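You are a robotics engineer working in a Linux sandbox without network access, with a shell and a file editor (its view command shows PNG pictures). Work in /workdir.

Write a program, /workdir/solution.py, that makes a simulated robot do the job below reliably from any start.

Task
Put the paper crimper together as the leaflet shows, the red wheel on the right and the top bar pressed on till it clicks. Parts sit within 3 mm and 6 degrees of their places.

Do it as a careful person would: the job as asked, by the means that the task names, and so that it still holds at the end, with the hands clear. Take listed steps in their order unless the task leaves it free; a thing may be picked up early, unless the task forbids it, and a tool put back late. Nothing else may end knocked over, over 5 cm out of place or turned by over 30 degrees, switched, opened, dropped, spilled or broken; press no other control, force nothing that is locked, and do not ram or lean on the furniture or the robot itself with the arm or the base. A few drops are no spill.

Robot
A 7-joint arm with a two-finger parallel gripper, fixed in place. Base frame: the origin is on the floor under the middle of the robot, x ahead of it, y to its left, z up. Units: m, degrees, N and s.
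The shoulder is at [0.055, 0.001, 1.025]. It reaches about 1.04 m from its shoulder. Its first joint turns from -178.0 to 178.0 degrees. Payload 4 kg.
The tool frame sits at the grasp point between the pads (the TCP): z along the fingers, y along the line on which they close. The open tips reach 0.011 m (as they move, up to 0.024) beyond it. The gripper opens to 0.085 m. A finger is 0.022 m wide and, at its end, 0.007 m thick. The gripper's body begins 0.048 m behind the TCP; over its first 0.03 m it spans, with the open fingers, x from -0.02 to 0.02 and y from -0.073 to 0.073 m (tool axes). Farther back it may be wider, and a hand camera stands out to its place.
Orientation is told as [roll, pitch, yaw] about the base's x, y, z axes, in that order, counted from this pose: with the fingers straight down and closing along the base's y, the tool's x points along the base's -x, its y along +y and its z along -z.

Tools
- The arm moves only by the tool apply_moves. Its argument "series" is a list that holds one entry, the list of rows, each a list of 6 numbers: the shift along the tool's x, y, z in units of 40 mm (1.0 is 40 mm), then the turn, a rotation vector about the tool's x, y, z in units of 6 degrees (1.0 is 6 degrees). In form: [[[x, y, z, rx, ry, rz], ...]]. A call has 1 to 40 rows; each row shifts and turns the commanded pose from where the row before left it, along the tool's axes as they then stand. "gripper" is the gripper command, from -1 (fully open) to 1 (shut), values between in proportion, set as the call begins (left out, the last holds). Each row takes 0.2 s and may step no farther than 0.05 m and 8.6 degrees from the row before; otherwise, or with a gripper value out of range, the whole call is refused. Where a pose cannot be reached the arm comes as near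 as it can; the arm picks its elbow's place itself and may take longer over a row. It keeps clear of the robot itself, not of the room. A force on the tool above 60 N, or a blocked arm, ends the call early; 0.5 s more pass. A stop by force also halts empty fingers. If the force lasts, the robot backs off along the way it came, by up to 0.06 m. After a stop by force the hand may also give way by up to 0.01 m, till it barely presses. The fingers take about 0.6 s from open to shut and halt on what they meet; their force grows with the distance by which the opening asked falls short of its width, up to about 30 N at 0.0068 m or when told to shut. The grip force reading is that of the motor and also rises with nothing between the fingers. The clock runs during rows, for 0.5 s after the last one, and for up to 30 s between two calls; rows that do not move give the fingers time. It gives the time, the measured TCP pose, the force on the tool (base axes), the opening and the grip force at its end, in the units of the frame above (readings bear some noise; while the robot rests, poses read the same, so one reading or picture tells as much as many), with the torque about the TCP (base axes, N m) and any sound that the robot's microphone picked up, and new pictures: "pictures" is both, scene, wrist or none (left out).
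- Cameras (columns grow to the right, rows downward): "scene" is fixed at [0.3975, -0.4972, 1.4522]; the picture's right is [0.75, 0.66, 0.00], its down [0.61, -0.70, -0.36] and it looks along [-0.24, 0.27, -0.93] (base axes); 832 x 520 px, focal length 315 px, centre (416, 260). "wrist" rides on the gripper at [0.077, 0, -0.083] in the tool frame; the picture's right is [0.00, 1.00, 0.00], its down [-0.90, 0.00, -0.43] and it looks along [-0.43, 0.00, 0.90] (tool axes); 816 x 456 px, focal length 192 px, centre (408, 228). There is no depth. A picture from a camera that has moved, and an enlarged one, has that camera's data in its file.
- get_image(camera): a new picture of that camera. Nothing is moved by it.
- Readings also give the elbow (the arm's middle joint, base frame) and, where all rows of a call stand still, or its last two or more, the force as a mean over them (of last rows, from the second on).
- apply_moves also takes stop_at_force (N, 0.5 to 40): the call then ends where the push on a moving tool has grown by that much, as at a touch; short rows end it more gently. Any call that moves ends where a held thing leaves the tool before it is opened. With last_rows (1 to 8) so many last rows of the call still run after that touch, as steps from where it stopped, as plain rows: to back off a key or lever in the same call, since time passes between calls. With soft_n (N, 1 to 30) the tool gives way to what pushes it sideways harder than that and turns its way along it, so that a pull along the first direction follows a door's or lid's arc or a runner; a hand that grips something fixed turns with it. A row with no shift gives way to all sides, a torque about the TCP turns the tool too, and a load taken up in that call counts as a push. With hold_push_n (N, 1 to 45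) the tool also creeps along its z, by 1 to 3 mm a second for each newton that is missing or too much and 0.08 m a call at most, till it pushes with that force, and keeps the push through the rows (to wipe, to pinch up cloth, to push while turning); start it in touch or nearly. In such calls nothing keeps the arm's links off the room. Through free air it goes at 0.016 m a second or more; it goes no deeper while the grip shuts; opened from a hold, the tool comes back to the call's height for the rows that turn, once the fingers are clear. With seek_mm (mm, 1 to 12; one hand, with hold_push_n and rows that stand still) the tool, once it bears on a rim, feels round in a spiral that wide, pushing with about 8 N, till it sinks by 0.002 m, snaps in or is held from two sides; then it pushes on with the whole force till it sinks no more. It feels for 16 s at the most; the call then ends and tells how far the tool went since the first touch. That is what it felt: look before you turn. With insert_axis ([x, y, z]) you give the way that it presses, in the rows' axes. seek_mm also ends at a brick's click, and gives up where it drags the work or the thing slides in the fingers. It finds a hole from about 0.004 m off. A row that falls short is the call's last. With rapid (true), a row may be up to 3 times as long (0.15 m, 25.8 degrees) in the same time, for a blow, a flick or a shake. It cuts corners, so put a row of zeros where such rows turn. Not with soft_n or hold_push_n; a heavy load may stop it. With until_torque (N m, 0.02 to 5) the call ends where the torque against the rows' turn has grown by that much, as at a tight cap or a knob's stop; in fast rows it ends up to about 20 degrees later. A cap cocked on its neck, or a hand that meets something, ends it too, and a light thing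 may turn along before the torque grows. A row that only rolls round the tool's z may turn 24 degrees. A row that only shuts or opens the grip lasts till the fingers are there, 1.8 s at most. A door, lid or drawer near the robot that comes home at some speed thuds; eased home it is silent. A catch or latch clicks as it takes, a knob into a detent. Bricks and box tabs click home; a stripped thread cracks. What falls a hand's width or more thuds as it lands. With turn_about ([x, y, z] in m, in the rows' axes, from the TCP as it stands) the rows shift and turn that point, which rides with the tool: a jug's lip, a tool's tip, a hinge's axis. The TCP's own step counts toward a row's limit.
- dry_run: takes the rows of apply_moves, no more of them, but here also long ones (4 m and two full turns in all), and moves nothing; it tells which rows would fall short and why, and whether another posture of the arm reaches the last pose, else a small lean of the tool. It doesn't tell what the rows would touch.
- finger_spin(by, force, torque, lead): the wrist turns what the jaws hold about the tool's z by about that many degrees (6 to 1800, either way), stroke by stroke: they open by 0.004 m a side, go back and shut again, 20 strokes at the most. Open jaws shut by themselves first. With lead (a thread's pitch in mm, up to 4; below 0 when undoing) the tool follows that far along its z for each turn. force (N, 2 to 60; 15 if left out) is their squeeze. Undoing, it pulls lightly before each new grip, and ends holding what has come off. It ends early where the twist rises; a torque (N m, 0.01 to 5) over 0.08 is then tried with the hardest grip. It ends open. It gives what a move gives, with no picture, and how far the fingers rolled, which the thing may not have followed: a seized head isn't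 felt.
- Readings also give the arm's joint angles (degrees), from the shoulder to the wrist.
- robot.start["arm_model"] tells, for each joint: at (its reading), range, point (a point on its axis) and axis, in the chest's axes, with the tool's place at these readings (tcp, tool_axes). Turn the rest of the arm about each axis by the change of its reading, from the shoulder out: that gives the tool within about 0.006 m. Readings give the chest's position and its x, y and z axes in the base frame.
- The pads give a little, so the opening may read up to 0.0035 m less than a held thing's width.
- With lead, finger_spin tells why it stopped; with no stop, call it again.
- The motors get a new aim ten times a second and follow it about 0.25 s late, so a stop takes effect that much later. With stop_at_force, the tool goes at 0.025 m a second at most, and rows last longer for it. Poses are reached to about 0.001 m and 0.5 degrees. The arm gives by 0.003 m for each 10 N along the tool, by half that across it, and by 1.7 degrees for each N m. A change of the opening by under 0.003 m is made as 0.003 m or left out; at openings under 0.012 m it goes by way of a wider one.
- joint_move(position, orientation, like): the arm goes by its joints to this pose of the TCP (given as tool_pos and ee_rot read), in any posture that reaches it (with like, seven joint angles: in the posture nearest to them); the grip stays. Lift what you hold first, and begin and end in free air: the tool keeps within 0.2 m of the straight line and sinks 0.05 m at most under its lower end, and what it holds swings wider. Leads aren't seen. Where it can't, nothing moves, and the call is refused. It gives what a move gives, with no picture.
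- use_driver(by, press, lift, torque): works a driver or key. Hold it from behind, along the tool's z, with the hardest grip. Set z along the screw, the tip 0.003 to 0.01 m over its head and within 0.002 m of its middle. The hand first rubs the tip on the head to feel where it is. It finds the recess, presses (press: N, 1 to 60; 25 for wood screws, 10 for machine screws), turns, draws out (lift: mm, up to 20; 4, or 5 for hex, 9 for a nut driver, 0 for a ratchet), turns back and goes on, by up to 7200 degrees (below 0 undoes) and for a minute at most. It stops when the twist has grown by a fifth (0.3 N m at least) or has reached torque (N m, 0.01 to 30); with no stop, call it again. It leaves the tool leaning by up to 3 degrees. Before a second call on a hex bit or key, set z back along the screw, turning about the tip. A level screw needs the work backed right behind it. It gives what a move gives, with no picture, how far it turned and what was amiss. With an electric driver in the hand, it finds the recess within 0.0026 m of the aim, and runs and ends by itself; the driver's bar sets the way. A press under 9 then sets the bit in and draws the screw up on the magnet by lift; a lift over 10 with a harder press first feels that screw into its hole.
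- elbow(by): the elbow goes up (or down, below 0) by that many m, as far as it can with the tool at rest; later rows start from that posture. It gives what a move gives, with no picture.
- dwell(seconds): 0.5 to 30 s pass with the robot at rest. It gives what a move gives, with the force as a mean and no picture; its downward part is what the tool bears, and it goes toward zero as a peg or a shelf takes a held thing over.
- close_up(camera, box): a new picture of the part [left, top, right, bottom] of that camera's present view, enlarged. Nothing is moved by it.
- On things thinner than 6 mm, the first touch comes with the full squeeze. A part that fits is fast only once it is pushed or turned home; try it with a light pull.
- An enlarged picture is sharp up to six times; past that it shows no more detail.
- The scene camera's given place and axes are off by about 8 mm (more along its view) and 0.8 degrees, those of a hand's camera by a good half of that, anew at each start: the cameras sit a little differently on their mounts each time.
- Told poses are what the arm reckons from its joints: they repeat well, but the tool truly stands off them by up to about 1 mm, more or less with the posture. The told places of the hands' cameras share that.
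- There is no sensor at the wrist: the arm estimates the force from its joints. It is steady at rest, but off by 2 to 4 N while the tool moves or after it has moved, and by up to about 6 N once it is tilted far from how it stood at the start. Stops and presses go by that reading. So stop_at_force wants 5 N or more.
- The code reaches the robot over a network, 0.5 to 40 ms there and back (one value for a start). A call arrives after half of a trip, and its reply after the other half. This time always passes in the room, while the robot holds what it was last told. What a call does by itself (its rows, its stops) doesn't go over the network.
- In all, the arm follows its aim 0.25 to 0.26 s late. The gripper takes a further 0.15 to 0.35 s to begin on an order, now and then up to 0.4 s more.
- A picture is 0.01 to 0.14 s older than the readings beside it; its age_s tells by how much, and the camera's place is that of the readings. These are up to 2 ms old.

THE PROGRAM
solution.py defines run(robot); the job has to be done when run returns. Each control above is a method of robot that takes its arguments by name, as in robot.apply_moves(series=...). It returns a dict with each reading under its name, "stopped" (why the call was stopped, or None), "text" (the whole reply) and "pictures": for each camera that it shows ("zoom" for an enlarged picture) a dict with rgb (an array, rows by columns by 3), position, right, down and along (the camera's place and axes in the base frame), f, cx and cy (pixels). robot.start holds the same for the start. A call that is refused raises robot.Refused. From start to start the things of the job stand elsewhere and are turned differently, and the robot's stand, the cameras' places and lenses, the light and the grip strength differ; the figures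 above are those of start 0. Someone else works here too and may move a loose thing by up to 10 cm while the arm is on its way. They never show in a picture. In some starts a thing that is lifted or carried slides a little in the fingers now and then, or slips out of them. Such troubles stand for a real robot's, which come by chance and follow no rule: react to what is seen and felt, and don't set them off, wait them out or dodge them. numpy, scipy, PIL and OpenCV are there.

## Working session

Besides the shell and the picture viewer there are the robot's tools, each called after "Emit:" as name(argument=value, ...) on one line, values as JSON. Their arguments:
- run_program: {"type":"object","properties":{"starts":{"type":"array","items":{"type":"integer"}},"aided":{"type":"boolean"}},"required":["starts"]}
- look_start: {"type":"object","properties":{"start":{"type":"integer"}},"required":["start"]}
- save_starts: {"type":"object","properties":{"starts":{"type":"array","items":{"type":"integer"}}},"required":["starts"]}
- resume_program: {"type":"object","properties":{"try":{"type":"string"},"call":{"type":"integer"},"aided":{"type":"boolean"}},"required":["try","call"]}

Start 0 reads:
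time: 0.0
tool_pos: [0.0053, -0.3758, 1.0662]
ee_rot: [0.0, 0.1, 0.0]
force: [0.0, 0.0, 0.0]
ft_torque: [0.0, 0.0, 0.0]
finger_gap: 0.0851
gripper_force: 0.0
joint angles: [-98.0, 9.8, 0.4, 91.8, 0.1, 78.3, -81.6]
elbow: [0.0449, -0.0701, 1.4389]
chest position: [0.0001, 0.0001, 1.0248]
chest axes: [[1.0, 0.0004, 0.0], [-0.0004, 1.0, 0.0], [0.0, 0.0, 1.0]]
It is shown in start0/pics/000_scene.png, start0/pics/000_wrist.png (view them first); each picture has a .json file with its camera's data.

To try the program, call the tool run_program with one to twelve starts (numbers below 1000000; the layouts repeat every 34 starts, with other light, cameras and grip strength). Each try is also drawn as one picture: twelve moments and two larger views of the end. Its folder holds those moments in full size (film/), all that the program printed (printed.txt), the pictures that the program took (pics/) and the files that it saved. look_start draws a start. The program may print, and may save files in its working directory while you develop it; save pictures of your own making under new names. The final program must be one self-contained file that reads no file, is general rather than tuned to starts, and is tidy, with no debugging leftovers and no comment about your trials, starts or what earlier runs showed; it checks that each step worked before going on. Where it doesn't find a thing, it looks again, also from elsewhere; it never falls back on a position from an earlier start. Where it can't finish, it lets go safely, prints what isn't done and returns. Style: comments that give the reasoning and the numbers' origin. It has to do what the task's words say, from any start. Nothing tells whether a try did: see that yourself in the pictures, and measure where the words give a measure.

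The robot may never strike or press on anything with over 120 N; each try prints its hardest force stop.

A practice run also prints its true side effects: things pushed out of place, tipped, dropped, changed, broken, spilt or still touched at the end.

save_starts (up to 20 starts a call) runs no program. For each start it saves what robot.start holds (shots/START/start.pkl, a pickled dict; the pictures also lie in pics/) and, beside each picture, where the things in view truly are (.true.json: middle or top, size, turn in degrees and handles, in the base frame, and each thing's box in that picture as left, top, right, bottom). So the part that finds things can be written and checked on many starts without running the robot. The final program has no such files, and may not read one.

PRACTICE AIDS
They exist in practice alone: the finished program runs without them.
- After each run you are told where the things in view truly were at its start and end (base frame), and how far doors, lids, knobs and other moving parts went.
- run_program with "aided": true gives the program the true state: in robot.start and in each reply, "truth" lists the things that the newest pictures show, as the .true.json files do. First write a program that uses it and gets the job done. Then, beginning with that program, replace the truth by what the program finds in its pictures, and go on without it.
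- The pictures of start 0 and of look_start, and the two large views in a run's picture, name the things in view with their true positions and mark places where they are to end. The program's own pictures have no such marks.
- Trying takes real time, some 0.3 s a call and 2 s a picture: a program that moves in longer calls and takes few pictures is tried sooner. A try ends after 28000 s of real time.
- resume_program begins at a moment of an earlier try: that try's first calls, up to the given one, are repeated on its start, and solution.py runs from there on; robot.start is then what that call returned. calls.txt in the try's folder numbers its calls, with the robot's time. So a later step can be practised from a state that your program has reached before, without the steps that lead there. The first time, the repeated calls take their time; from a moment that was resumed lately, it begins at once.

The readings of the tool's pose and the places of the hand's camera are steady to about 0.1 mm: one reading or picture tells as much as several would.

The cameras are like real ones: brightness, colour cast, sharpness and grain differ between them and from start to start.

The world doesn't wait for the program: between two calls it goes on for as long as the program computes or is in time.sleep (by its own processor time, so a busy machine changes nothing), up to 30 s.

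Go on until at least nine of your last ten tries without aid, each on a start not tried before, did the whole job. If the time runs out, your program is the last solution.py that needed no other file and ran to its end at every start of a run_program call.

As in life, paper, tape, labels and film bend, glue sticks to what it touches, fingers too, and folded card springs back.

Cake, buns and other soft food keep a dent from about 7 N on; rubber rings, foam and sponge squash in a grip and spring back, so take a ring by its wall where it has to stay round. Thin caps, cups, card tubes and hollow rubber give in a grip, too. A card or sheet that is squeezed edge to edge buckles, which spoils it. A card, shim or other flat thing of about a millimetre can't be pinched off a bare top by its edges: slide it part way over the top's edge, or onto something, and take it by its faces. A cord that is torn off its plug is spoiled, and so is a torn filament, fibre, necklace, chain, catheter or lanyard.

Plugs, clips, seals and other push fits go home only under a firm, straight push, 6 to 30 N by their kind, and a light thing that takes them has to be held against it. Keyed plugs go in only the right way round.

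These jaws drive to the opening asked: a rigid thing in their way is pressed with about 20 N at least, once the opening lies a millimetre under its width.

```bash
cd /workdir; ls -laR . | head -50; cat start0/pics/*.json; nproc; free -g; python3 -V
```

```text
.:
total 16
drwxr-xr-x  4 agent agent 4096 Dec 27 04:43 .
drwxr-xr-x 22 root  root  4096 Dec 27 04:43 ..
drwxr-xr-x  2 agent agent 4096 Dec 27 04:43 pics
drwxr-xr-x  3 agent agent 4096 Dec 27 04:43 start0

./pics:
total 8
drwxr-xr-x 2 agent agent 4096 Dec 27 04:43 .
drwxr-xr-x 4 agent agent 4096 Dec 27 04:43 ..

./start0:
total 12
drwxr-xr-x 3 agent agent 4096 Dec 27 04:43 .
drwxr-xr-x 4 agent agent 4096 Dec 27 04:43 ..
drwxr-xr-x 2 agent agent 4096 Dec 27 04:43 pics

./start0/pics:
total 1100
drwxr-xr-x 2 agent agent   4096 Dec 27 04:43 .
drwxr-xr-x 3 agent agent   4096 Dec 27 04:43 ..
-rw-r--r-- 1 agent agent    198 Jan  1  1970 000_scene.json
-rw-r--r-- 1 agent agent 646139 Jan  1  1970 000_scene.png
-rw-r--r-- 1 agent agent    195 Jan  1  1970 000_wrist.json
-rw-r--r-- 1 agent agent 459890 Jan  1  1970 000_wrist.png
{"position": [0.3975, -0.4972, 1.4522], "right": [0.7518, 0.6594, 0.0], "down": [0.6142, -0.7003, -0.3638], "along": [-0.2399, 0.2735, -0.9315], "f": 315.0, "cx": 416.0, "cy": 260.0, "age_s": 0.069}{"position": [-0.0709, -0.3759, 1.1491], "right": [-0.002, 1.0, 0.0014], "down": [0.9034, 0.0013, 0.4288], "along": [0.4288, 0.0023, -0.9034], "f": 192.1, "cx": 408.0, "cy": 228.0, "age_s": 0.04}2
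               total        used        free      shared  buff/cache   available
Mem:               3           0           3           0           0           3
Swap:              0           0           0
Python 3.13.15
```

View /workdir/start0/pics/000_scene.png

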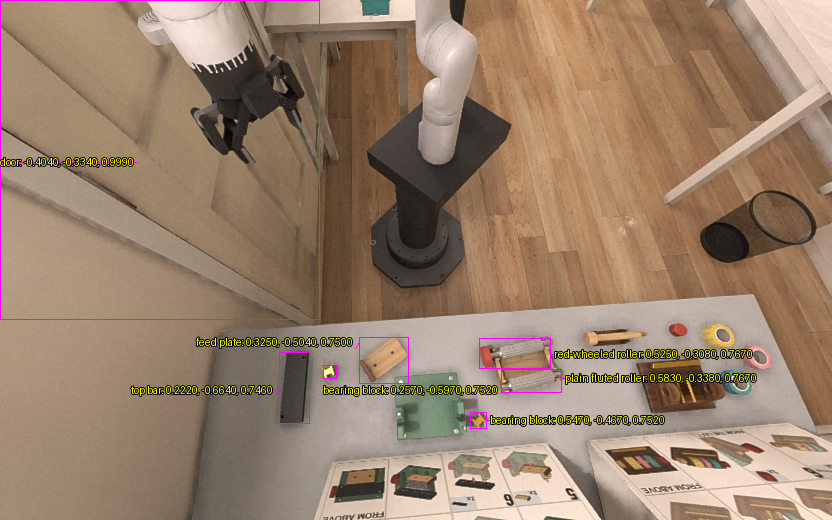

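View /workdir/start0/pics/000_wrist.png

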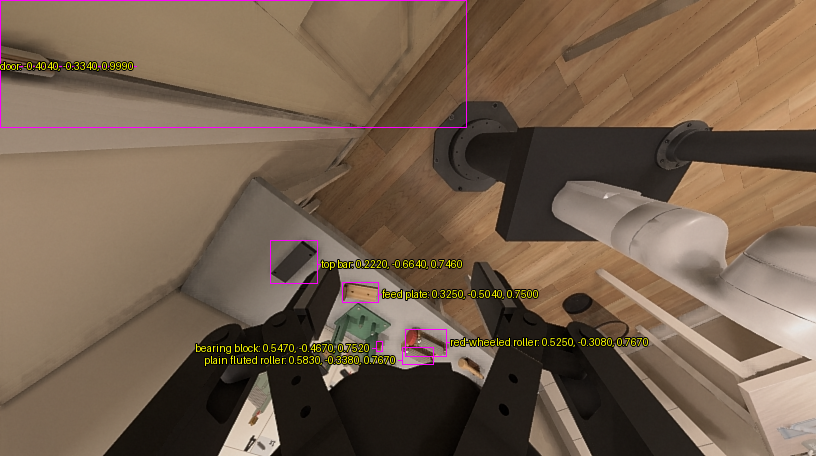

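Emit:
save_starts(starts=[0,1,2,3,4,5,6,7,8,9,10,11,12,13,14,15,16,17,18,19])

```text
shots/0: start.pkl, pics/000_scene.true.json, pics/000_wrist.true.json
shots/1: start.pkl, pics/000_scene.true.json, pics/000_wrist.true.json
shots/2: start.pkl, pics/000_scene.true.json, pics/000_wrist.true.json
shots/3: start.pkl, pics/000_scene.true.json, pics/000_wrist.true.json
shots/4: start.pkl, pics/000_scene.true.json, pics/000_wrist.true.json
shots/5: start.pkl, pics/000_scene.true.json, pics/000_wrist.true.json
shots/6: start.pkl, pics/000_scene.true.json, pics/000_wrist.true.json
shots/7: start.pkl, pics/000_scene.true.json, pics/000_wrist.true.json
shots/8: start.pkl, pics/000_scene.true.json, pics/000_wrist.true.json
shots/9: start.pkl, pics/000_scene.true.json, pics/000_wrist.true.json
shots/10: start.pkl, pics/000_scene.true.json, pics/000_wrist.true.json
shots/11: start.pkl, pics/000_scene.true.json, pics/000_wrist.true.json
shots/12: start.pkl, pics/000_scene.true.json, pics/000_wrist.true.json
shots/13: start.pkl, pics/000_scene.true.json, pics/000_wrist.true.json
shots/14: start.pkl, pics/000_scene.true.json, pics/000_wrist.true.json
shots/15: start.pkl, pics/000_scene.true.json, pics/000_wrist.true.json
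shots/16: start.pkl, pics/000_scene.true.json, pics/000_wrist.true.json
shots/17: start.pkl, pics/000_scene.true.json, pics/000_wrist.true.json
shots/18: start.pkl, pics/000_scene.true.json, pics/000_wrist.true.json
shots/19: start.pkl, pics/000_scene.true.json, pics/000_wrist.true.json
```

Emit:
look_start(start=1)

```text
time: 0.0
tool_pos: [0.1708, 0.4268, 1.0553]
ee_rot: [0.0, 0.0, 0.0]
force: [0.0, 0.0, 0.0]
ft_torque: [0.0, 0.0, 0.0]
finger_gap: 0.0851
gripper_force: 0.0
joint angles: [76.0, 18.3, 1.1, 82.6, -0.3, 79.2, 105.1]
elbow: [0.097, 0.127, 1.4241]
chest position: [0.0001, -0.0001, 1.0248]
chest axes: [[1.0, -0.0002, 0.0], [0.0002, 1.0, 0.0], [0.0, 0.0, 1.0]]
pictures: runs/002_start1/pics/000_scene.png, runs/002_start1/pics/000_wrist.png
```

Emit:
save_starts(starts=[20,21,22,23,24,25,26,27,28,29,30,31,32,33])

```text
shots/20: start.pkl, pics/000_scene.true.json, pics/000_wrist.true.json
shots/21: start.pkl, pics/000_scene.true.json, pics/000_wrist.true.json
shots/22: start.pkl, pics/000_scene.true.json, pics/000_wrist.true.json
shots/23: start.pkl, pics/000_scene.true.json, pics/000_wrist.true.json
shots/24: start.pkl, pics/000_scene.true.json, pics/000_wrist.true.json
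shots/25: start.pkl, pics/000_scene.true.json, pics/000_wrist.true.json
shots/26: start.pkl, pics/000_scene.true.json, pics/000_wrist.true.json
shots/27: start.pkl, pics/000_scene.true.json, pics/000_wrist.true.json
shots/28: start.pkl, pics/000_scene.true.json, pics/000_wrist.true.json
shots/29: start.pkl, pics/000_scene.true.json, pics/000_wrist.true.json
shots/30: start.pkl, pics/000_scene.true.json, pics/000_wrist.true.json
shots/31: start.pkl, pics/000_scene.true.json, pics/000_wrist.true.json
shots/32: start.pkl, pics/000_scene.true.json, pics/000_wrist.true.json
shots/33: start.pkl, pics/000_scene.true.json, pics/000_wrist.true.json
```

```bash
cd /workdir; ls shots/0 shots/0/pics; cat shots/0/pics/000_scene.true.json; echo; python3 -c "
import pickle
d=pickle.load(open('shots/0/start.pkl','rb'))
for k,v in d.items():
    if k!='pictures': print(k,':',v)
for k,v in d['pictures'].items():
    print(k,{a:b for a,b in v.items() if a!='rgb'})
"
```

```text
shots/0:
pics
start.pkl

shots/0/pics:
000_scene.json
000_scene.png
000_scene.true.json
000_wrist.json
000_wrist.png
000_wrist.true.json
{"time_s": 0.0, "things": [{"name": "red-wheeled roller", "centre": [0.525, -0.308, 0.767], "size": [0.044, 0.044, 0.147], "yaw": 23.0, "tilt": 90, "foot_top_z": [0.745, 0.789], "box": [479, 338, 550, 368]}, {"name": "plain fluted roller", "centre": [0.583, -0.338, 0.767], "size": [0.024, 0.024, 0.125], "yaw": 5.0, "tilt": 90, "foot_top_z": [0.755, 0.779], "box": [501, 369, 561, 392]}, {"name": "bearing block", "centre": [0.547, -0.467, 0.752], "size": [0.019, 0.02, 0.025], "yaw": 80.0, "tilt": 0, "foot_top_z": [0.74, 0.765], "box": [470, 412, 486, 428]}, {"name": "bearing block", "centre": [0.257, -0.597, 0.752], "size": [0.019, 0.02, 0.025], "yaw": -118.0, "tilt": 0, "foot_top_z":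 [0.74, 0.765], "box": [323, 365, 336, 378]}, {"name": "feed plate", "centre": [0.325, -0.504, 0.75], "size": [0.092, 0.05, 0.021], "yaw": 77.0, "tilt": 0, "foot_top_z": [0.74, 0.761], "box": [359, 337, 408, 383]}, {"name": "top bar", "centre": [0.222, -0.664, 0.746], "size": [0.136, 0.044, 0.012], "yaw": -47.0, "tilt": 0, "foot_top_z": [0.74, 0.752], "box": [279, 352, 309, 423]}, {"name": "door", "centre": [-0.404, -0.334, 0.999], "handles": [[-0.54, -0.085, 0.978]], "moves": "turns", "axis": [0.0, 0.0, -1.0], "pivot": [-0.11, -0.594, 1.0], "now": 0.0, "shut_open": [0.0, 100.0], "box": [0, 0, 319, 319]}]}
stopped : None
text : time: 0.0
tool_pos: [0.0053, -0.3758, 1.0662]
ee_rot: [0.0, 0.1, 0.0]
force: [0.0, 0.0, 0.0]
ft_torque: [0.0, 0.0, 0.0]
finger_gap: 0.0851
gripper_force: 0.0
joint angles: [-98.0, 9.8, 0.4, 91.8, 0.1, 78.3, -81.6]
elbow: [0.0449, -0.0701, 1.4389]
chest position: [0.0001, 0.0001, 1.0248]
chest axes: [[1.0, 0.0004, 0.0], [-0.0004, 1.0, 0.0], [0.0, 0.0, 1.0]]
time : 0.0
tool_pos : [0.0053, -0.3758, 1.0662]
ee_rot : [0.0, 0.1, 0.0]
force : [0.0, 0.0, 0.0]
ft_torque : [0.0, 0.0, 0.0]
finger_gap : 0.0851
gripper_force : 0.0
joint angles : [-98.0, 9.8, 0.4, 91.8, 0.1, 78.3, -81.6]
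elbow : [0.0449, -0.0701, 1.4389]
chest position : [0.0001, 0.0001, 1.0248]
chest axes : [[1.0, 0.0004, 0.0], [-0.0004, 1.0, 0.0], [0.0, 0.0, 1.0]]
arm_model : {'at': [-98.02, 9.84, 0.4, 91.84, 0.06, 78.34, -81.59], 'range': [[-175.0, 175.0], [-126.0, 126.0], [-175.0, 175.0], [2.0, 145.0], [-175.0, 175.0], [-117.0, 117.0], [-175.0, 175.0]], 'point': [[0.06, 0.0, -0.1284], [0.0547, 0.0008, 0.0], [0.0433, -0.034, 0.2073], [0.0446, -0.0705, 0.4146], [0.021, -0.2733, 0.3724], [0.006, -0.376, 0.3509], [0.0058, -0.3759, 0.1834]], 'axis': [[0.0, 0.0, 1.0], [0.9902, -0.1396, 0.0], [0.0239, 0.1692, -0.9853], [0.9892, -0.1464, -0.0012], [0.1436, 0.9687, 0.2025], [0.9893, -0.1462, -0.0022], [0.0021, -0.0007, 1.0]], 'slides': [False, False, False, False, False, False, False], 'tcp': [0.0055, -0.3758, 0.0414], 'tool_axes': [[-1.0, 0.0, 0.0021], [0.0, 1.0, 0.0007], [-0.0021, 0.0007, -1.0]]}
scene {'position': array([ 0.3975, -0.4972,  1.4522]), 'right': array([0.7518, 0.6594, 0.    ]), 'down': array([ 0.6142, -0.7003, -0.3638]), 'along': array([-0.2399,  0.2735, -0.9315]), 'f': 315.0, 'cx': 416.0, 'cy': 260.0, 'age_s': 0.069}
wrist {'position': array([-0.0709, -0.3759,  1.1491]), 'right': array([-0.002 ,  1.    ,  0.0014]), 'down': array([0.9034, 0.0013, 0.4288]), 'along': array([ 0.4288,  0.0023, -0.9034]), 'f': 192.1, 'cx': 408.0, 'cy': 228.0, 'age_s': 0.04}
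```

View /workdir/runs/002_start1/pics/000_scene.png

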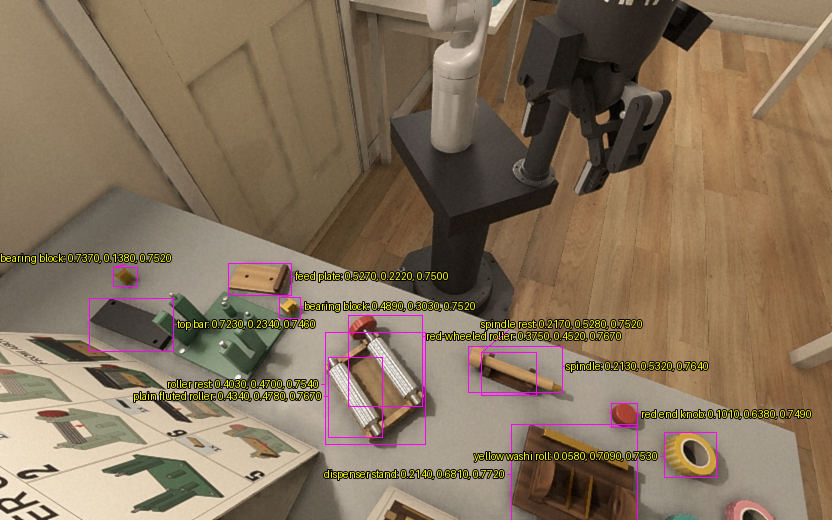

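```bash
cd /workdir; mkdir -p v; cat > mont.py <<'E'
import pickle,sys,numpy as np,cv2
for k in range(3):
    ims=[]
    for s in range(12*k,12*k+12):
        if s<34:
            d=pickle.load(open(f'shots/{s}/start.pkl','rb'))
            im=d['pictures']['scene']['rgb'][:,:,::-1].copy()
            im=cv2.resize(im,(624,390),interpolation=cv2.INTER_AREA)
            cv2.putText(im,str(s),(5,25),0,0.9,(0,255,255),2)
        else: im=np.zeros((390,624,3),np.uint8)
        ims.append(im)
    M=np.vstack([np.hstack(ims[i*3:i*3+3]) for i in range(4)])
    cv2.imwrite(f'v/m{k}.png',M)
E
python3 mont.py
python3 - <<'E'
import pickle,json,numpy as np
np.set_printoptions(precision=3,suppress=True,linewidth=200)
for s in range(34):
    d=pickle.load(open(f'shots/{s}/start.pkl','rb'))
    p=d['pictures']['scene'];w=d['pictures']['wrist']
    print(s,d['tool_pos'],d['ee_rot'],d['chest position'],'cam',p['position'],p['along'],p['f'],p['rgb'].shape,w['f'],w['rgb'].shape)
E
```

```text
0 [0.0053, -0.3758, 1.0662] [0.0, 0.1, 0.0] [0.0001, 0.0001, 1.0248] cam [ 0.398 -0.497  1.452] [-0.24   0.274 -0.931] 315.0 (520, 832, 3) 192.1 (456, 816, 3)
1 [0.1708, 0.4268, 1.0553] [0.0, 0.0, 0.0] [0.0001, -0.0001, 1.0248] cam [0.398 0.644 1.293] [-0.217 -0.536 -0.816] 378.1 (520, 832, 3) 192.1 (456, 816, 3)
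2 [0.2157, 0.4062, 1.0221] [0.0, 0.0, 0.0] [0.0001, 0.0, 1.0247] cam [0.222 0.498 1.452] [ 0.161 -0.2   -0.967] 395.2 (520, 832, 3) 192.1 (456, 816, 3)
3 [0.3421, 0.3074, 1.0433] [0.0, 0.1, 0.1] [-0.0, -0.0001, 1.0247] cam [ 0.056 -0.494  1.296] [ 0.541  0.608 -0.581] 390.7 (520, 832, 3) 192.1 (456, 816, 3)
4 [0.0632, 0.371, 1.078] [0.0, 0.0, -0.1] [0.0001, -0.0001, 1.0249] cam [0.219 0.646 1.452] [-0.135 -0.372 -0.918] 390.0 (520, 832, 3) 192.1 (456, 816, 3)
5 [0.4526, -0.0823, 1.1118] [-0.1, -0.1, 0.0] [-0.0001, -0.0001, 1.0246] cam [ 0.051 -0.49   1.301] [ 0.099  0.992 -0.08 ] 325.4 (520, 832, 3) 192.1 (456, 816, 3)
6 [0.3606, 0.2855, 1.0455] [0.0, 0.0, -0.1] [0.0002, 0.0002, 1.0248] cam [0.056 0.644 1.296] [ 0.575 -0.559 -0.598] 414.7 (520, 832, 3) 192.1 (456, 816, 3)
7 [0.1072, 0.3607, 1.0799] [0.1, 0.0, 0.0] [-0.0, 0.0, 1.0249] cam [0.052 0.646 1.452] [ 0.239 -0.353 -0.904] 363.4 (520, 832, 3) 192.1 (456, 816, 3)
8 [0.4853, 0.0475, 1.0558] [0.0, 0.0, 0.0] [0.0001, -0.0002, 1.0249] cam [0.051 0.644 1.453] [ 0.066 -0.553 -0.831] 327.4 (520, 832, 3) 192.1 (456, 816, 3)
9 [0.12, 0.3565, 1.0846] [0.0, 0.0, 0.0] [-0.0001, -0.0001, 1.0247] cam [0.398 0.498 1.452] [-0.17  -0.221 -0.96 ] 380.5 (520, 832, 3) 192.1 (456, 816, 3)
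10 [0.4576, -0.0471, 1.0867] [0.0, -0.1, -0.1] [-0.0002, -0.0001, 1.0248] cam [0.05  0.495 1.453] [-0.008 -0.516 -0.856] 298.3 (520, 832, 3) 192.1 (456, 816, 3)
11 [0.4343, 0.3268, 1.0637] [0.0, 0.0, 0.0] [-0.0001, -0.0002, 1.0249] cam [0.225 0.65  1.453] [ 0.522 -0.03  -0.852] 405.8 (520, 832, 3) 192.1 (456, 816, 3)
12 [0.4992, -0.0845, 1.0238] [0.0, 0.0, 0.0] [-0.0, -0.0001, 1.0248] cam [ 0.054 -0.493  1.295] [ 0.347  0.64  -0.686] 341.2 (520, 832, 3) 192.1 (456, 816, 3)
13 [0.1323, 0.441, 1.0315] [0.2, 0.0, -0.1] [0.0001, 0.0001, 1.0248] cam [0.402 0.643 1.454] [ 0.169 -0.67  -0.723] 327.0 (520, 832, 3) 192.1 (456, 816, 3)
14 [0.4592, -0.0217, 1.105] [0.0, 0.0, 0.0] [0.0, 0.0002, 1.0248] cam [0.055 0.495 1.454] [ 0.46  -0.447 -0.768] 331.6 (520, 832, 3) 192.1 (456, 816, 3)
15 [0.0366, 0.4576, 1.0469] [0.1, 0.0, 0.0] [-0.0001, 0.0001, 1.0246] cam [0.218 0.647 1.452] [-0.202 -0.274 -0.941] 426.1 (520, 832, 3) 192.1 (456, 816, 3)
16 [0.4007, 0.2251, 1.0882] [0.0, 0.1, -0.2] [-0.0, 0.0001, 1.0247] cam [ 0.22  -0.492  1.455] [-0.016  0.721 -0.693] 346.2 (520, 832, 3) 192.1 (456, 816, 3)
17 [0.1548, 0.433, 1.0564] [0.0, 0.0, 0.0] [0.0, 0.0, 1.0248] cam [0.398 0.644 1.293] [-0.236 -0.531 -0.814] 373.8 (520, 832, 3) 192.1 (456, 816, 3)
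18 [0.3419, 0.3479, 1.0445] [0.1, 0.0, 0.0] [0.0, -0.0, 1.0249] cam [0.227 0.651 1.454] [ 0.628  0.136 -0.766] 306.2 (520, 832, 3) 192.1 (456, 816, 3)
19 [0.3765, 0.2638, 1.1264] [0.0, 0.0, -0.1] [0.0, 0.0, 1.0249] cam [0.058 0.649 1.455] [ 0.719 -0.05  -0.694] 317.8 (520, 832, 3) 192.1 (456, 816, 3)
20 [0.3087, -0.3411, 1.0498] [-0.1, 0.0, 0.1] [0.0, 0.0001, 1.0249] cam [0.057 0.495 1.456] [ 0.651 -0.507 -0.566] 376.3 (520, 832, 3) 192.1 (456, 816, 3)
21 [0.4879, 0.0495, 1.0929] [0.1, -0.1, -0.1] [0.0002, -0.0002, 1.0248] cam [0.058 0.651 1.455] [ 0.773  0.069 -0.63 ] 278.8 (520, 832, 3) 192.1 (456, 816, 3)
22 [0.4599, 0.01, 1.0243] [0.0, -0.1, -0.1] [-0.0, 0.0002, 1.025] cam [0.057 0.498 1.295] [ 0.69  -0.156 -0.707] 338.7 (520, 832, 3) 192.1 (456, 816, 3)
23 [0.4678, -0.0243, 1.0778] [0.0, 0.0, 0.0] [0.0, -0.0001, 1.0248] cam [0.058 0.65  1.456] [ 0.784 -0.004 -0.621] 285.1 (520, 832, 3) 192.1 (456, 816, 3)
24 [0.4401, 0.133, 1.0676] [0.0, 0.0, 0.0] [-0.0001, -0.0001, 1.0249] cam [0.226 0.646 1.454] [ 0.534 -0.352 -0.769] 404.1 (520, 832, 3) 192.1 (456, 816, 3)
25 [0.2165, 0.4052, 1.0353] [0.0, 0.0, 0.0] [0.0, 0.0001, 1.0249] cam [0.222 0.497 1.292] [ 0.201 -0.248 -0.948] 355.5 (520, 832, 3) 192.1 (456, 816, 3)
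26 [0.4208, 0.1442, 1.0482] [0.0, 0.0, -0.1] [-0.0001, -0.0, 1.0248] cam [0.396 0.646 1.453] [-0.434 -0.358 -0.826] 278.8 (520, 832, 3) 192.1 (456, 816, 3)
27 [0.4799, 0.2554, 1.0711] [0.1, 0.0, 0.0] [-0.0, -0.0, 1.0248] cam [ 0.056 -0.494  1.296] [ 0.556  0.582 -0.594] 343.6 (520, 832, 3) 192.1 (456, 816, 3)
28 [0.2775, 0.3473, 1.1113] [0.0, 0.0, 0.0] [0.0, 0.0001, 1.0246] cam [0.05  0.645 1.453] [ 0.027 -0.499 -0.866] 326.8 (520, 832, 3) 192.1 (456, 816, 3)
29 [0.4178, 0.1923, 1.0731] [0.0, 0.0, 0.0] [0.0, -0.0001, 1.0248] cam [0.057 0.647 1.454] [ 0.627 -0.248 -0.739] 425.9 (520, 832, 3) 192.1 (456, 816, 3)
30 [0.0895, 0.3657, 1.1086] [0.0, 0.0, 0.0] [-0.0, 0.0001, 1.0246] cam [0.399 0.643 1.294] [-0.064 -0.654 -0.754] 319.7 (520, 832, 3) 192.1 (456, 816, 3)
31 [-0.006, 0.3761, 1.1068] [0.0, 0.0, -0.1] [0.0, -0.0001, 1.0246] cam [0.397 0.498 1.452] [-0.251 -0.222 -0.942] 290.0 (520, 832, 3) 192.1 (456, 816, 3)
32 [0.1176, 0.4399, 1.073] [0.0, 0.0, 0.0] [-0.0001, 0.0001, 1.0247] cam [0.397 0.645 1.293] [-0.306 -0.431 -0.849] 278.8 (520, 832, 3) 192.1 (456, 816, 3)
33 [0.2565, 0.4208, 1.0251] [0.0, 0.0, 0.0] [-0.0, 0.0, 1.0248] cam [0.399 0.646 1.292] [-0.061 -0.394 -0.917] 340.5 (520, 832, 3) 192.1 (456, 816, 3)
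```

View /workdir/v/m0.png

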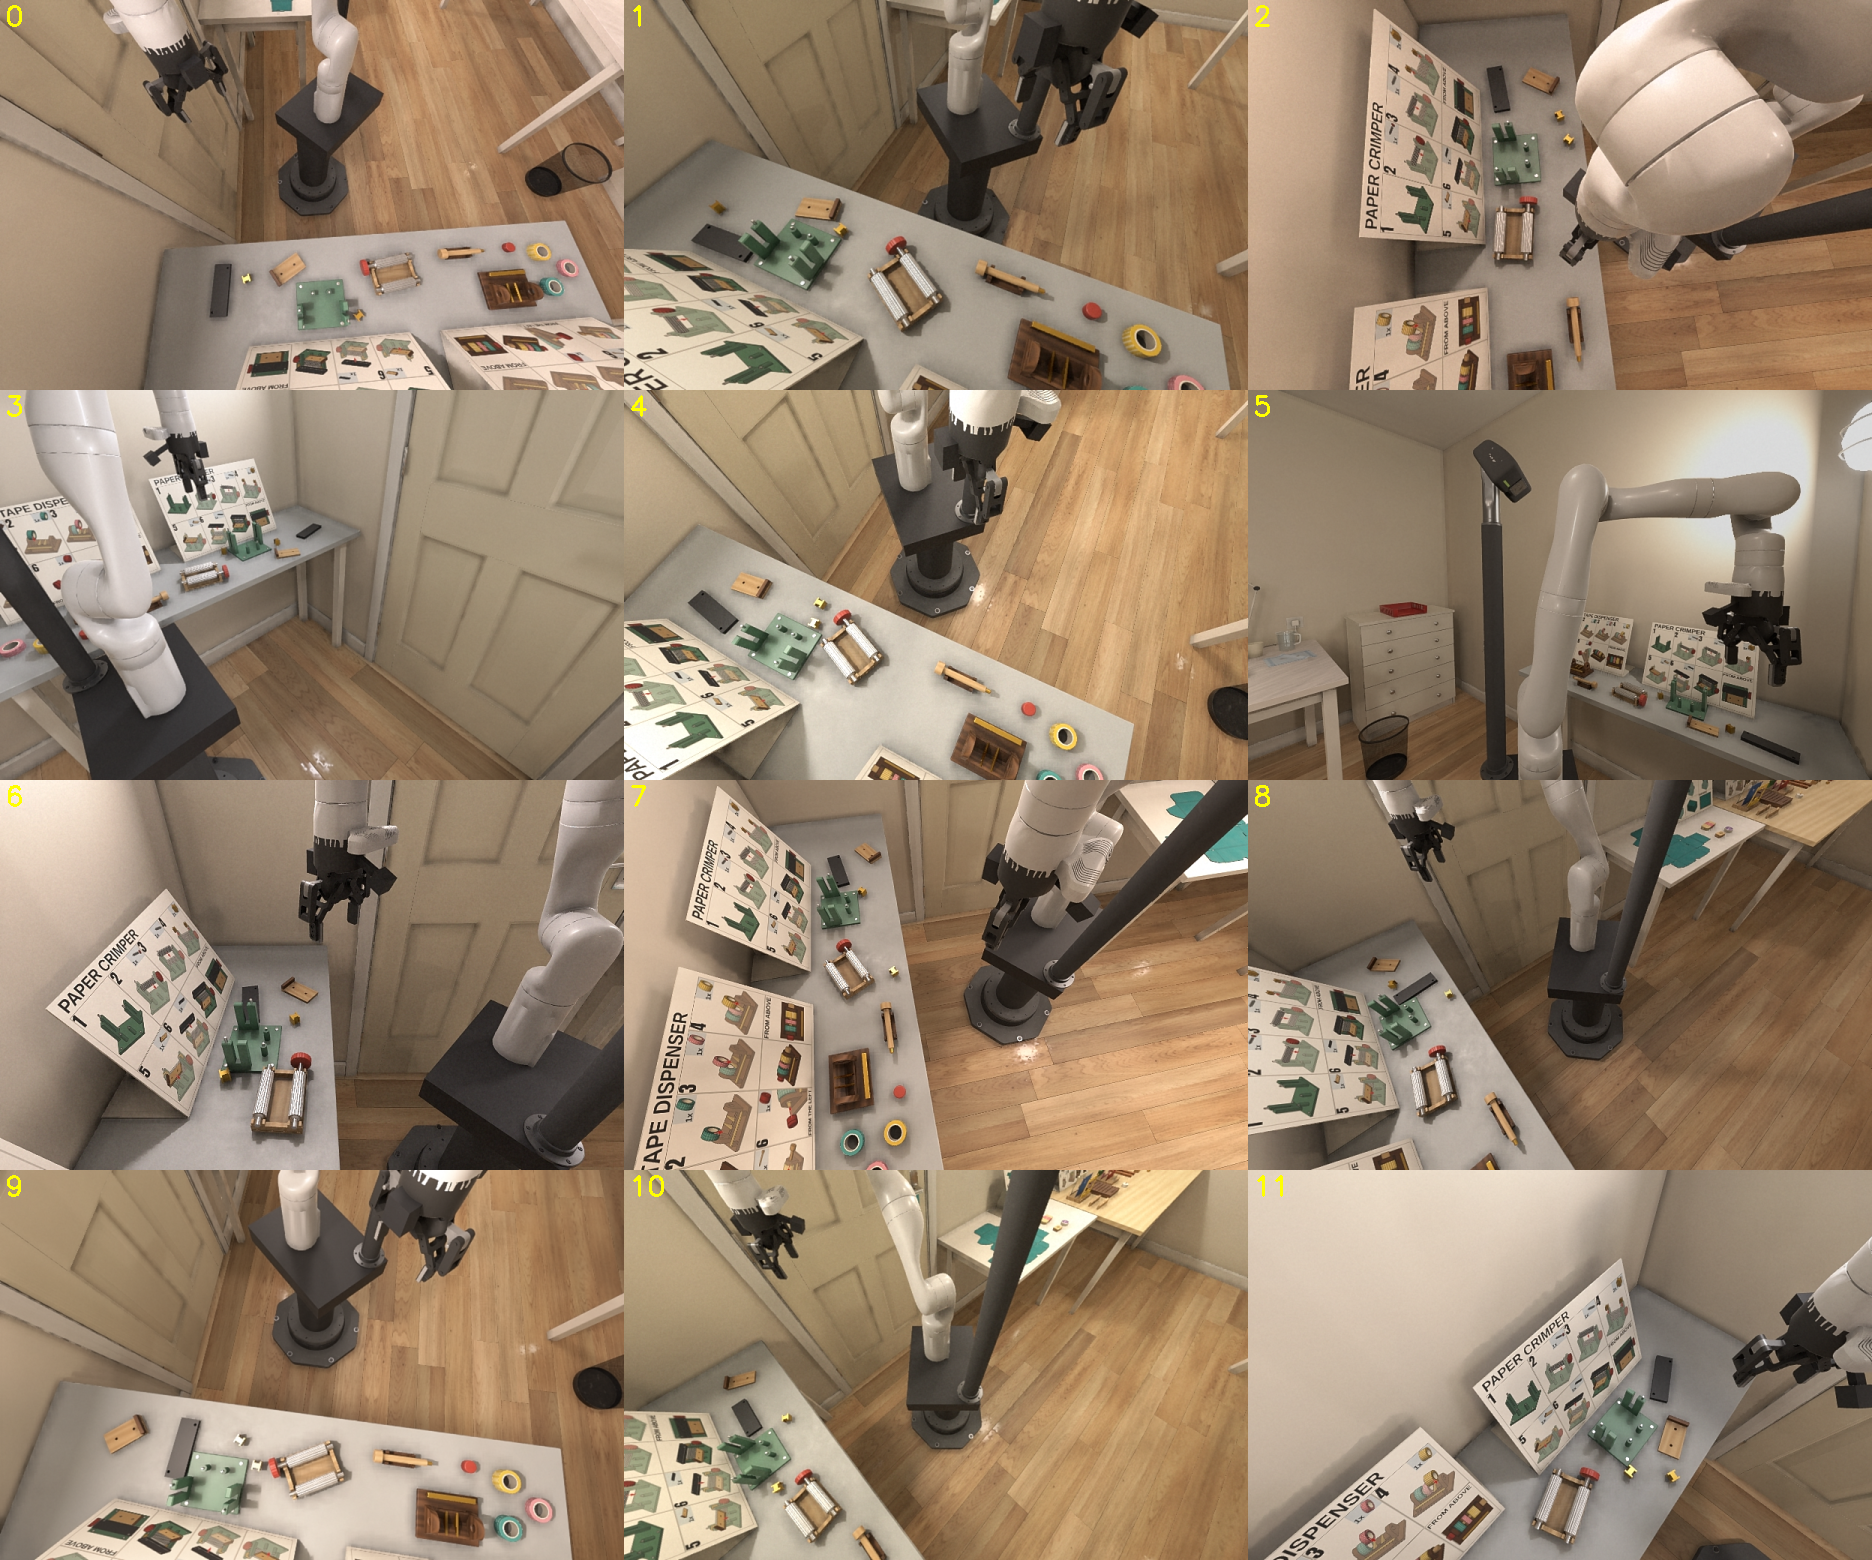

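```bash
cd /workdir; python3 - <<'E'
import pickle,json,numpy as np
names={}
for s in range(34):
    T={}
    for c in ['scene','wrist']:
        t=json.load(open(f'shots/{s}/pics/000_{c}.true.json'))
        for x in t['things']:
            T[(x['name'],tuple(x.get('centre',x.get('top',[]))))]=x
    print(s,end=': ')
    for (n,c),x in T.items():
        names.setdefault(n,[]).append(x)
        if n in('red-wheeled roller','plain fluted roller','bearing block','feed plate','top bar','roller rest') or 'crimp' in n or 'frame' in n:
            print(n[:5],c[:2],x.get('yaw'),end='; ')
    print()
for n,l in names.items(): print(n,len(l),{k:v for k,v in l[0].items() if k!='box'}, set(tuple(x.get('size',[])) for x in l), set(tuple(x.get('foot_top_z',[])) for x in l))
E
```

```text
0: red-w (0.525, -0.308) 23.0; plain (0.583, -0.338) 5.0; beari (0.547, -0.467) 80.0; beari (0.257, -0.597) -118.0; feed  (0.325, -0.504) 77.0; top b (0.222, -0.664) -47.0; 
1: red-w (0.375, 0.452) 74.0; plain (0.434, 0.478) 56.0; beari (0.489, 0.303) -149.0; beari (0.737, 0.138) 34.0; feed  (0.527, 0.222) -30.0; top b (0.723, 0.234) -42.0; rolle (0.403, 0.47) -75.0; 
2: red-w (0.333, 0.468) 98.0; plain (0.377, 0.516) 80.0; beari (0.464, 0.187) -25.0; beari (0.402, 0.226) 1.0; feed  (0.575, 0.132) 12.0; top b (0.649, 0.226) -39.0; rolle (0.352, 0.496) -52.0; crimp (0.596, 0.468) -45.0; 
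3: red-w (0.316, 0.335) 136.0; plain (0.322, 0.4) 118.0; beari (0.453, 0.474) -31.0; beari (0.646, 0.396) -103.0; feed  (0.63, 0.307) -26.0; top b (0.816, 0.395) -164.0; rolle (0.314, 0.369) -14.0; crimp (0.523, 0.6) 0.0; 
4: red-w (0.337, 0.434) 83.0; plain (0.391, 0.468) 65.0; beari (0.432, 0.36) 51.0; beari (0.409, 0.313) 136.0; feed  (0.572, 0.196) -38.0; top b (0.67, 0.237) -55.0; 
5: red-w (0.44, 0.463) 97.0; plain (0.484, 0.51) 79.0; beari (0.581, 0.458) -10.0; beari (0.706, 0.231) -78.0; feed  (0.629, 0.262) -43.0; top b (0.769, 0.154) -55.0; 
6: red-w (0.314, 0.429) 102.0; plain (0.355, 0.48) 84.0; beari (0.47, 0.298) 78.0; beari (0.45, 0.508) -111.0; feed  (0.548, 0.211) -171.0; top b (0.6, 0.339) -35.0; rolle (0.331, 0.458) -48.0; crimp (0.633, 0.512) -45.0; 
7: red-w (0.439, 0.472) 131.0; plain (0.449, 0.536) 113.0; beari (0.336, 0.433) -19.0; beari (0.598, 0.259) 2.0; feed  (0.704, 0.106) -11.0; top b (0.732, 0.23) 146.0; 
8: red-w (0.395, 0.52) 94.0; plain (0.442, 0.565) 76.0; beari (0.475, 0.279) -139.0; beari (0.681, 0.263) -68.0; feed  (0.759, 0.183) -176.0; top b (0.6, 0.266) 52.0; 
9: red-w (0.425, 0.497) 132.0; plain (0.434, 0.561) 114.0; beari (0.519, 0.378) -69.0; beari (0.519, 0.448) 131.0; feed  (0.731, 0.198) -6.0; top b (0.637, 0.309) 43.0; 
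10: red-w (0.377, 0.48) 111.0; plain (0.408, 0.537) 93.0; beari (0.499, 0.464) 122.0; beari (0.542, 0.268) 21.0; feed  (0.762, 0.126) -160.0; top b (0.681, 0.262) -45.0; 
11: red-w (0.314, 0.613) 124.0; plain (0.331, 0.675) 107.0; beari (0.376, 0.493) -47.0; beari (0.36, 0.401) -156.0; feed  (0.451, 0.373) 152.0; top b (0.613, 0.363) -20.0; crimp (0.59, 0.608) -44.0; 
12: red-w (0.327, 0.389) 81.0; plain (0.383, 0.422) 63.0; beari (0.533, 0.173) 151.0; beari (0.531, 0.092) 141.0; feed  (0.612, 0.064) -91.0; top b (0.682, 0.147) 130.0; 
13: red-w (0.407, 0.412) -167.0; plain (0.467, 0.438) -166.0; beari (0.518, 0.341) -41.0; beari (0.773, 0.274) -91.0; feed  (0.675, 0.118) 121.0; top b (0.729, 0.202) -44.0; rolle (0.436, 0.43) -76.0; 
14: red-w (0.382, 0.443) 137.0; plain (0.386, 0.508) 119.0; beari (0.498, 0.503) 15.0; beari (0.558, 0.302) -155.0; feed  (0.583, 0.218) 60.0; top b (0.714, 0.226) 139.0; 
15: red-w (0.308, 0.533) 117.0; plain (0.334, 0.593) 99.0; beari (0.368, 0.382) 89.0; beari (0.288, 0.436) -91.0; feed  (0.499, 0.278) 173.0; top b (0.599, 0.188) 74.0; rolle (0.317, 0.566) -33.0; 
16: red-w (0.414, 0.385) 116.0; plain (0.44, 0.444) 98.0; beari (0.479, 0.237) 107.0; beari (0.795, 0.12) -62.0; feed  (0.633, 0.008) -69.0; top b (0.68, 0.148) -132.0; rolle (0.422, 0.418) -34.0; crimp (0.663, 0.405) -44.0; 
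17: red-w (0.32, 0.482) 124.0; plain (0.338, 0.545) 106.0; beari (0.45, 0.441) 154.0; beari (0.753, 0.253) 85.0; feed  (0.648, 0.161) 143.0; top b (0.601, 0.329) -135.0; rolle (0.324, 0.516) -26.0; 
18: red-w (0.351, 0.465) 117.0; plain (0.376, 0.525) 99.0; beari (0.44, 0.55) 13.0; beari (0.436, 0.331) 141.0; feed  (0.639, 0.166) -92.0; top b (0.664, 0.303) -40.0; rolle (0.359, 0.498) -33.0; crimp (0.688, 0.503) -46.0; 
19: red-w (0.36, 0.576) 100.0; plain (0.402, 0.626) 82.0; beari (0.486, 0.496) 68.0; beari (0.29, 0.564) -128.0; feed  (0.642, 0.345) -152.0; top b (0.732, 0.212) 175.0; 
20: red-w (0.473, -0.352) -1.0; plain (0.514, -0.402) -19.0; beari (0.503, -0.499) 115.0; beari (0.566, -0.441) -46.0; feed  (0.226, -0.594) 125.0; top b (0.324, -0.653) -125.0; rolle (0.498, -0.374) -151.0; crimp (0.538, -0.663) -133.0; 
21: red-w (0.305, 0.573) 93.0; plain (0.353, 0.617) 75.0; beari (0.448, 0.514) 33.0; beari (0.495, 0.432) 133.0; feed  (0.414, 0.437) 43.0; top b (0.622, 0.355) -70.0; 
22: red-w (0.373, 0.432) 110.0; plain (0.406, 0.488) 92.0; beari (0.509, 0.335) 31.0; beari (0.484, 0.488) -128.0; feed  (0.572, 0.228) 58.0; top b (0.709, 0.239) -30.0; 
23: red-w (0.376, 0.548) 122.0; plain (0.396, 0.61) 104.0; beari (0.617, 0.165) -73.0; beari (0.503, 0.308) 10.0; feed  (0.595, 0.266) 125.0; top b (0.771, 0.241) 10.0; 
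24: red-w (0.353, 0.393) 109.0; plain (0.387, 0.448) 91.0; beari (0.512, 0.18) -176.0; beari (0.429, 0.53) -158.0; feed  (0.547, 0.276) 16.0; top b (0.686, 0.177) 107.0; rolle (0.366, 0.424) -41.0; 
25: red-w (0.356, 0.51) 94.0; plain (0.402, 0.555) 76.0; beari (0.416, 0.293) 41.0; beari (0.614, 0.274) -166.0; feed  (0.535, 0.219) -58.0; top b (0.822, 0.22) 22.0; rolle (0.376, 0.537) -55.0; 
26: red-w (0.306, 0.527) 80.0; plain (0.363, 0.559) 62.0; beari (0.42, 0.421) -171.0; beari (0.613, 0.367) 8.0; feed  (0.585, 0.245) -148.0; top b (0.759, 0.303) 142.0; 
27: red-w (0.343, 0.447) 120.0; plain (0.365, 0.508) 103.0; beari (0.663, 0.266) 6.0; beari (0.497, 0.419) -39.0; feed  (0.539, 0.195) 155.0; top b (0.676, 0.177) -43.0; crimp (0.677, 0.462) -45.0; rolle (0.35, 0.48) -29.0; 
28: red-w (0.41, 0.41) 107.0; plain (0.446, 0.464) 89.0; beari (0.37, 0.582) 12.0; beari (0.498, 0.231) -69.0; feed  (0.709, 0.177) -152.0; top b (0.845, 0.264) -83.0; rolle (0.424, 0.441) -43.0; 
29: red-w (0.377, 0.404) -135.0; plain (0.41, 0.46) -130.0; beari (0.468, 0.526) 157.0; beari (0.448, 0.316) -62.0; feed  (0.57, 0.267) -24.0; top b (0.649, 0.31) 127.0; rolle (0.39, 0.436) -40.0; 
30: red-w (0.257, 0.497) 73.0; plain (0.316, 0.522) 55.0; beari (0.558, 0.127) 14.0; beari (0.4, 0.309) 14.0; feed  (0.525, 0.329) 45.0; top b (0.598, 0.219) -85.0; rolle (0.285, 0.514) -76.0; 
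31: red-w (0.285, 0.599) 141.0; plain (0.284, 0.664) 123.0; beari (0.384, 0.371) 58.0; beari (0.343, 0.47) 97.0; feed  (0.524, 0.281) -127.0; top b (0.576, 0.372) -43.0; 
32: red-w (0.262, 0.535) 99.0; plain (0.304, 0.584) 81.0; beari (0.445, 0.556) -12.0; beari (0.639, 0.298) 138.0; feed  (0.651, 0.195) -13.0; top b (0.521, 0.326) -134.0; rolle (0.28, 0.564) -50.0; 
33: red-w (0.294, 0.568) 119.0; plain (0.318, 0.629) 101.0; beari (0.393, 0.515) -20.0; beari (0.411, 0.44) -33.0; feed  (0.487, 0.311) -19.0; top b (0.628, 0.371) -52.0; rolle (0.301, 0.601) -31.0; crimp (0.615, 0.593) -46.0; 
red-wheeled roller 34 {'name': 'red-wheeled roller', 'centre': [0.525, -0.308, 0.767], 'size': [0.044, 0.044, 0.147], 'yaw': 23.0, 'tilt': 90, 'foot_top_z': [0.745, 0.789]} {(0.044, 0.044, 0.147)} {(0.745, 0.789)}
plain fluted roller 34 {'name': 'plain fluted roller', 'centre': [0.583, -0.338, 0.767], 'size': [0.024, 0.024, 0.125], 'yaw': 5.0, 'tilt': 90, 'foot_top_z': [0.755, 0.779]} {(0.024, 0.024, 0.125)} {(0.755, 0.779)}
bearing block 68 {'name': 'bearing block', 'centre': [0.547, -0.467, 0.752], 'size': [0.019, 0.02, 0.025], 'yaw': 80.0, 'tilt': 0, 'foot_top_z': [0.74, 0.765]} {(0.019, 0.02, 0.025)} {(0.74, 0.765)}
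feed plate 34 {'name': 'feed plate', 'centre': [0.325, -0.504, 0.75], 'size': [0.092, 0.05, 0.021], 'yaw': 77.0, 'tilt': 0, 'foot_top_z': [0.74, 0.761]} {(0.092, 0.05, 0.021)} {(0.74, 0.761)}
top bar 34 {'name': 'top bar', 'centre': [0.222, -0.664, 0.746], 'size': [0.136, 0.044, 0.012], 'yaw': -47.0, 'tilt': 0, 'foot_top_z': [0.74, 0.752]} {(0.136, 0.044, 0.012)} {(0.74, 0.752)}
door 5 {'name': 'door', 'centre': [-0.404, -0.334, 0.999], 'handles': [[-0.54, -0.085, 0.978]], 'moves': 'turns', 'axis': [0.0, 0.0, -1.0], 'pivot': [-0.11, -0.594, 1.0], 'now': 0.0, 'shut_open': [0.0, 100.0]} {()} {()}
spindle 15 {'name': 'spindle', 'centre': [0.213, 0.532, 0.764], 'size': [0.028, 0.028, 0.13], 'yaw': -45.0, 'tilt': 90, 'foot_top_z': [0.75, 0.778]} {(0.028, 0.028, 0.13)} {(0.75, 0.778)}
spindle rest 13 {'name': 'spindle rest', 'centre': [0.217, 0.528, 0.752], 'size': [0.07, 0.032, 0.024], 'yaw': -45.0, 'tilt': 0, 'foot_top_z': [0.74, 0.764]} {(0.07, 0.032, 0.024)} {(0.74, 0.764)}
red end knob 6 {'name': 'red end knob', 'centre': [0.101, 0.638, 0.749], 'size': [0.028, 0.028, 0.018], 'yaw': 45.0, 'tilt': 0, 'foot_top_z': [0.74, 0.758]} {(0.028, 0.028, 0.018)} {(0.74, 0.758)}
roller rest 18 {'name': 'roller rest', 'centre': [0.403, 0.47, 0.754], 'size': [0.12, 0.092, 0.028], 'yaw': -75.0, 'tilt': 0, 'foot_top_z': [0.74, 0.768]} {(0.12, 0.092, 0.028)} {(0.74, 0.768)}
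dispenser stand 5 {'name': 'dispenser stand', 'centre': [0.214, 0.681, 0.772], 'size': [0.132, 0.098, 0.064], 'yaw': -45.0, 'tilt': 0, 'foot_top_z': [0.74, 0.804]} {(0.132, 0.098, 0.064)} {(0.74, 0.804)}
yellow washi roll 2 {'name': 'yellow washi roll', 'centre': [0.058, 0.709, 0.753], 'size': [0.048, 0.048, 0.026], 'yaw': 45.0, 'tilt': 0, 'foot_top_z': [0.74, 0.766]} {(0.048, 0.048, 0.026)} {(0.74, 0.766)}
crimper leaflet 9 {'name': 'crimper leaflet', 'centre': [0.596, 0.468, 0.88], 'size': [0.42, 0.165, 0.279], 'yaw': -45.0, 'tilt': 0, 'foot_top_z': [0.74, 1.019]} {(0.42, 0.165, 0.279)} {(0.74, 1.019)}
```

```bash
cd /workdir; cat > lib0.py <<'E'
import numpy as np, cv2, pickle
from scipy.spatial.transform import Rotation as Rot
np.set_printoptions(precision=4,suppress=True,linewidth=200)
R0=np.diag([-1.,1,-1])
def Rof(e): return Rot.from_euler('xyz',e,degrees=True).as_matrix()@R0
def eof(R): return Rot.from_matrix(R@R0).as_euler('xyz',degrees=True)
def Rz(a): return Rot.from_euler('z',a,degrees=True).as_matrix()
class Arm:
    def __init__(s,robot):
        s.r=robot; s.last=robot.start; s.n=0
    @property
    def p(s): return np.array(s.last['tool_pos'])
    @property
    def R(s): return Rof(s.last['ee_rot'])
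    def rows(s,p0,R0_,p,R,step=0.04,ang=8):
        rv=Rot.from_matrix(R0_.T@R).as_rotvec()
        n=int(max(1,np.ceil(np.linalg.norm(p-p0)/step),np.ceil(np.degrees(np.linalg.norm(rv))/ang)))
        out=[];Rc=R0_
        for i in range(n):
            out.append(list(Rc.T@(p-p0)/n/0.04)+list(np.degrees(rv)/n/6))
            Rc=Rc@Rot.from_rotvec(rv/n).as_matrix()
        return [[float(x) for x in r] for r in out]
    def go(s,p,R=None,step=0.04,hold=0,**kw):
        R=s.R if R is None else R
        rows=s.rows(s.p,s.R,np.array(p,float),R,step)+[[0.]*6]*hold
        while rows:
            s.last=s.r.apply_moves(series=[rows[:40]],**kw); rows=rows[40:]
            if s.last['stopped']: break
        print('go',np.array(p),'->',s.p,s.last['ee_rot'],'F',s.last['force'],'gap',s.last['finger_gap'],s.last['stopped'])
        return s.last
    def save(s,name,pic):
        pickle.dump(pic,open(name+'.pkl','wb'))
        cv2.imwrite(name+'.png',pic['rgb'][:,:,::-1])
    def shot(s,name,cam='wrist'):
        r=s.r.get_image(camera=cam); s.save(name,r['pictures'][cam]); return r['pictures'][cam]
    def zoom(s,name,box,cam='wrist'):
        r=s.r.close_up(camera=cam,box=[int(round(b)) for b in box]); s.save(name,r['pictures']['zoom']); return r['pictures']['zoom']
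def proj(c,P):
    d=np.asarray(P,float)-c['position']
    z=d@c['along']
    return np.stack([c['cx']+c['f']*(d@c['right'])/z,c['cy']+c['f']*(d@c['down'])/z],-1)
E
cat > body.py <<'E'
def run(robot):
    a=Arm(robot)
    # start 3: leaflet at (0.523,0.6) facing -y
    R=Rz(90)@R0
    a.go([0.52,0.30,1.05],R)
    print(a.last['text'])
    p=a.shot('w0')
    Rt=Rz(90)@Rof([0,-30,0])
    a.go([0.523,0.36,1.02],Rt)
    print(a.last['text'])
    p=a.shot('w1')
    c=proj(p,[0.523,0.6,0.88]);print(c)
    z=a.zoom('z1',[c[0]-150,c[1]-100,c[0]+150,c[1]+100])
    print({k:(v if k!='rgb' else v.shape) for k,v in z.items()})
    z=a.zoom('z2',[c[0]-68,c[1]-38,c[0]+68,c[1]+38])
    print({k:(v if k!='rgb' else v.shape) for k,v in z.items()})
    z=a.zoom('z3',[c[0]-50,c[1]-50,c[0]+50,c[1]+50])
    print({k:(v if k!='rgb' else v.shape) for k,v in z.items()})
    print(robot.start.get('truth'))
    print(a.last.keys())
E
cat lib0.py body.py > solution.py
```

```text
(no output)
```

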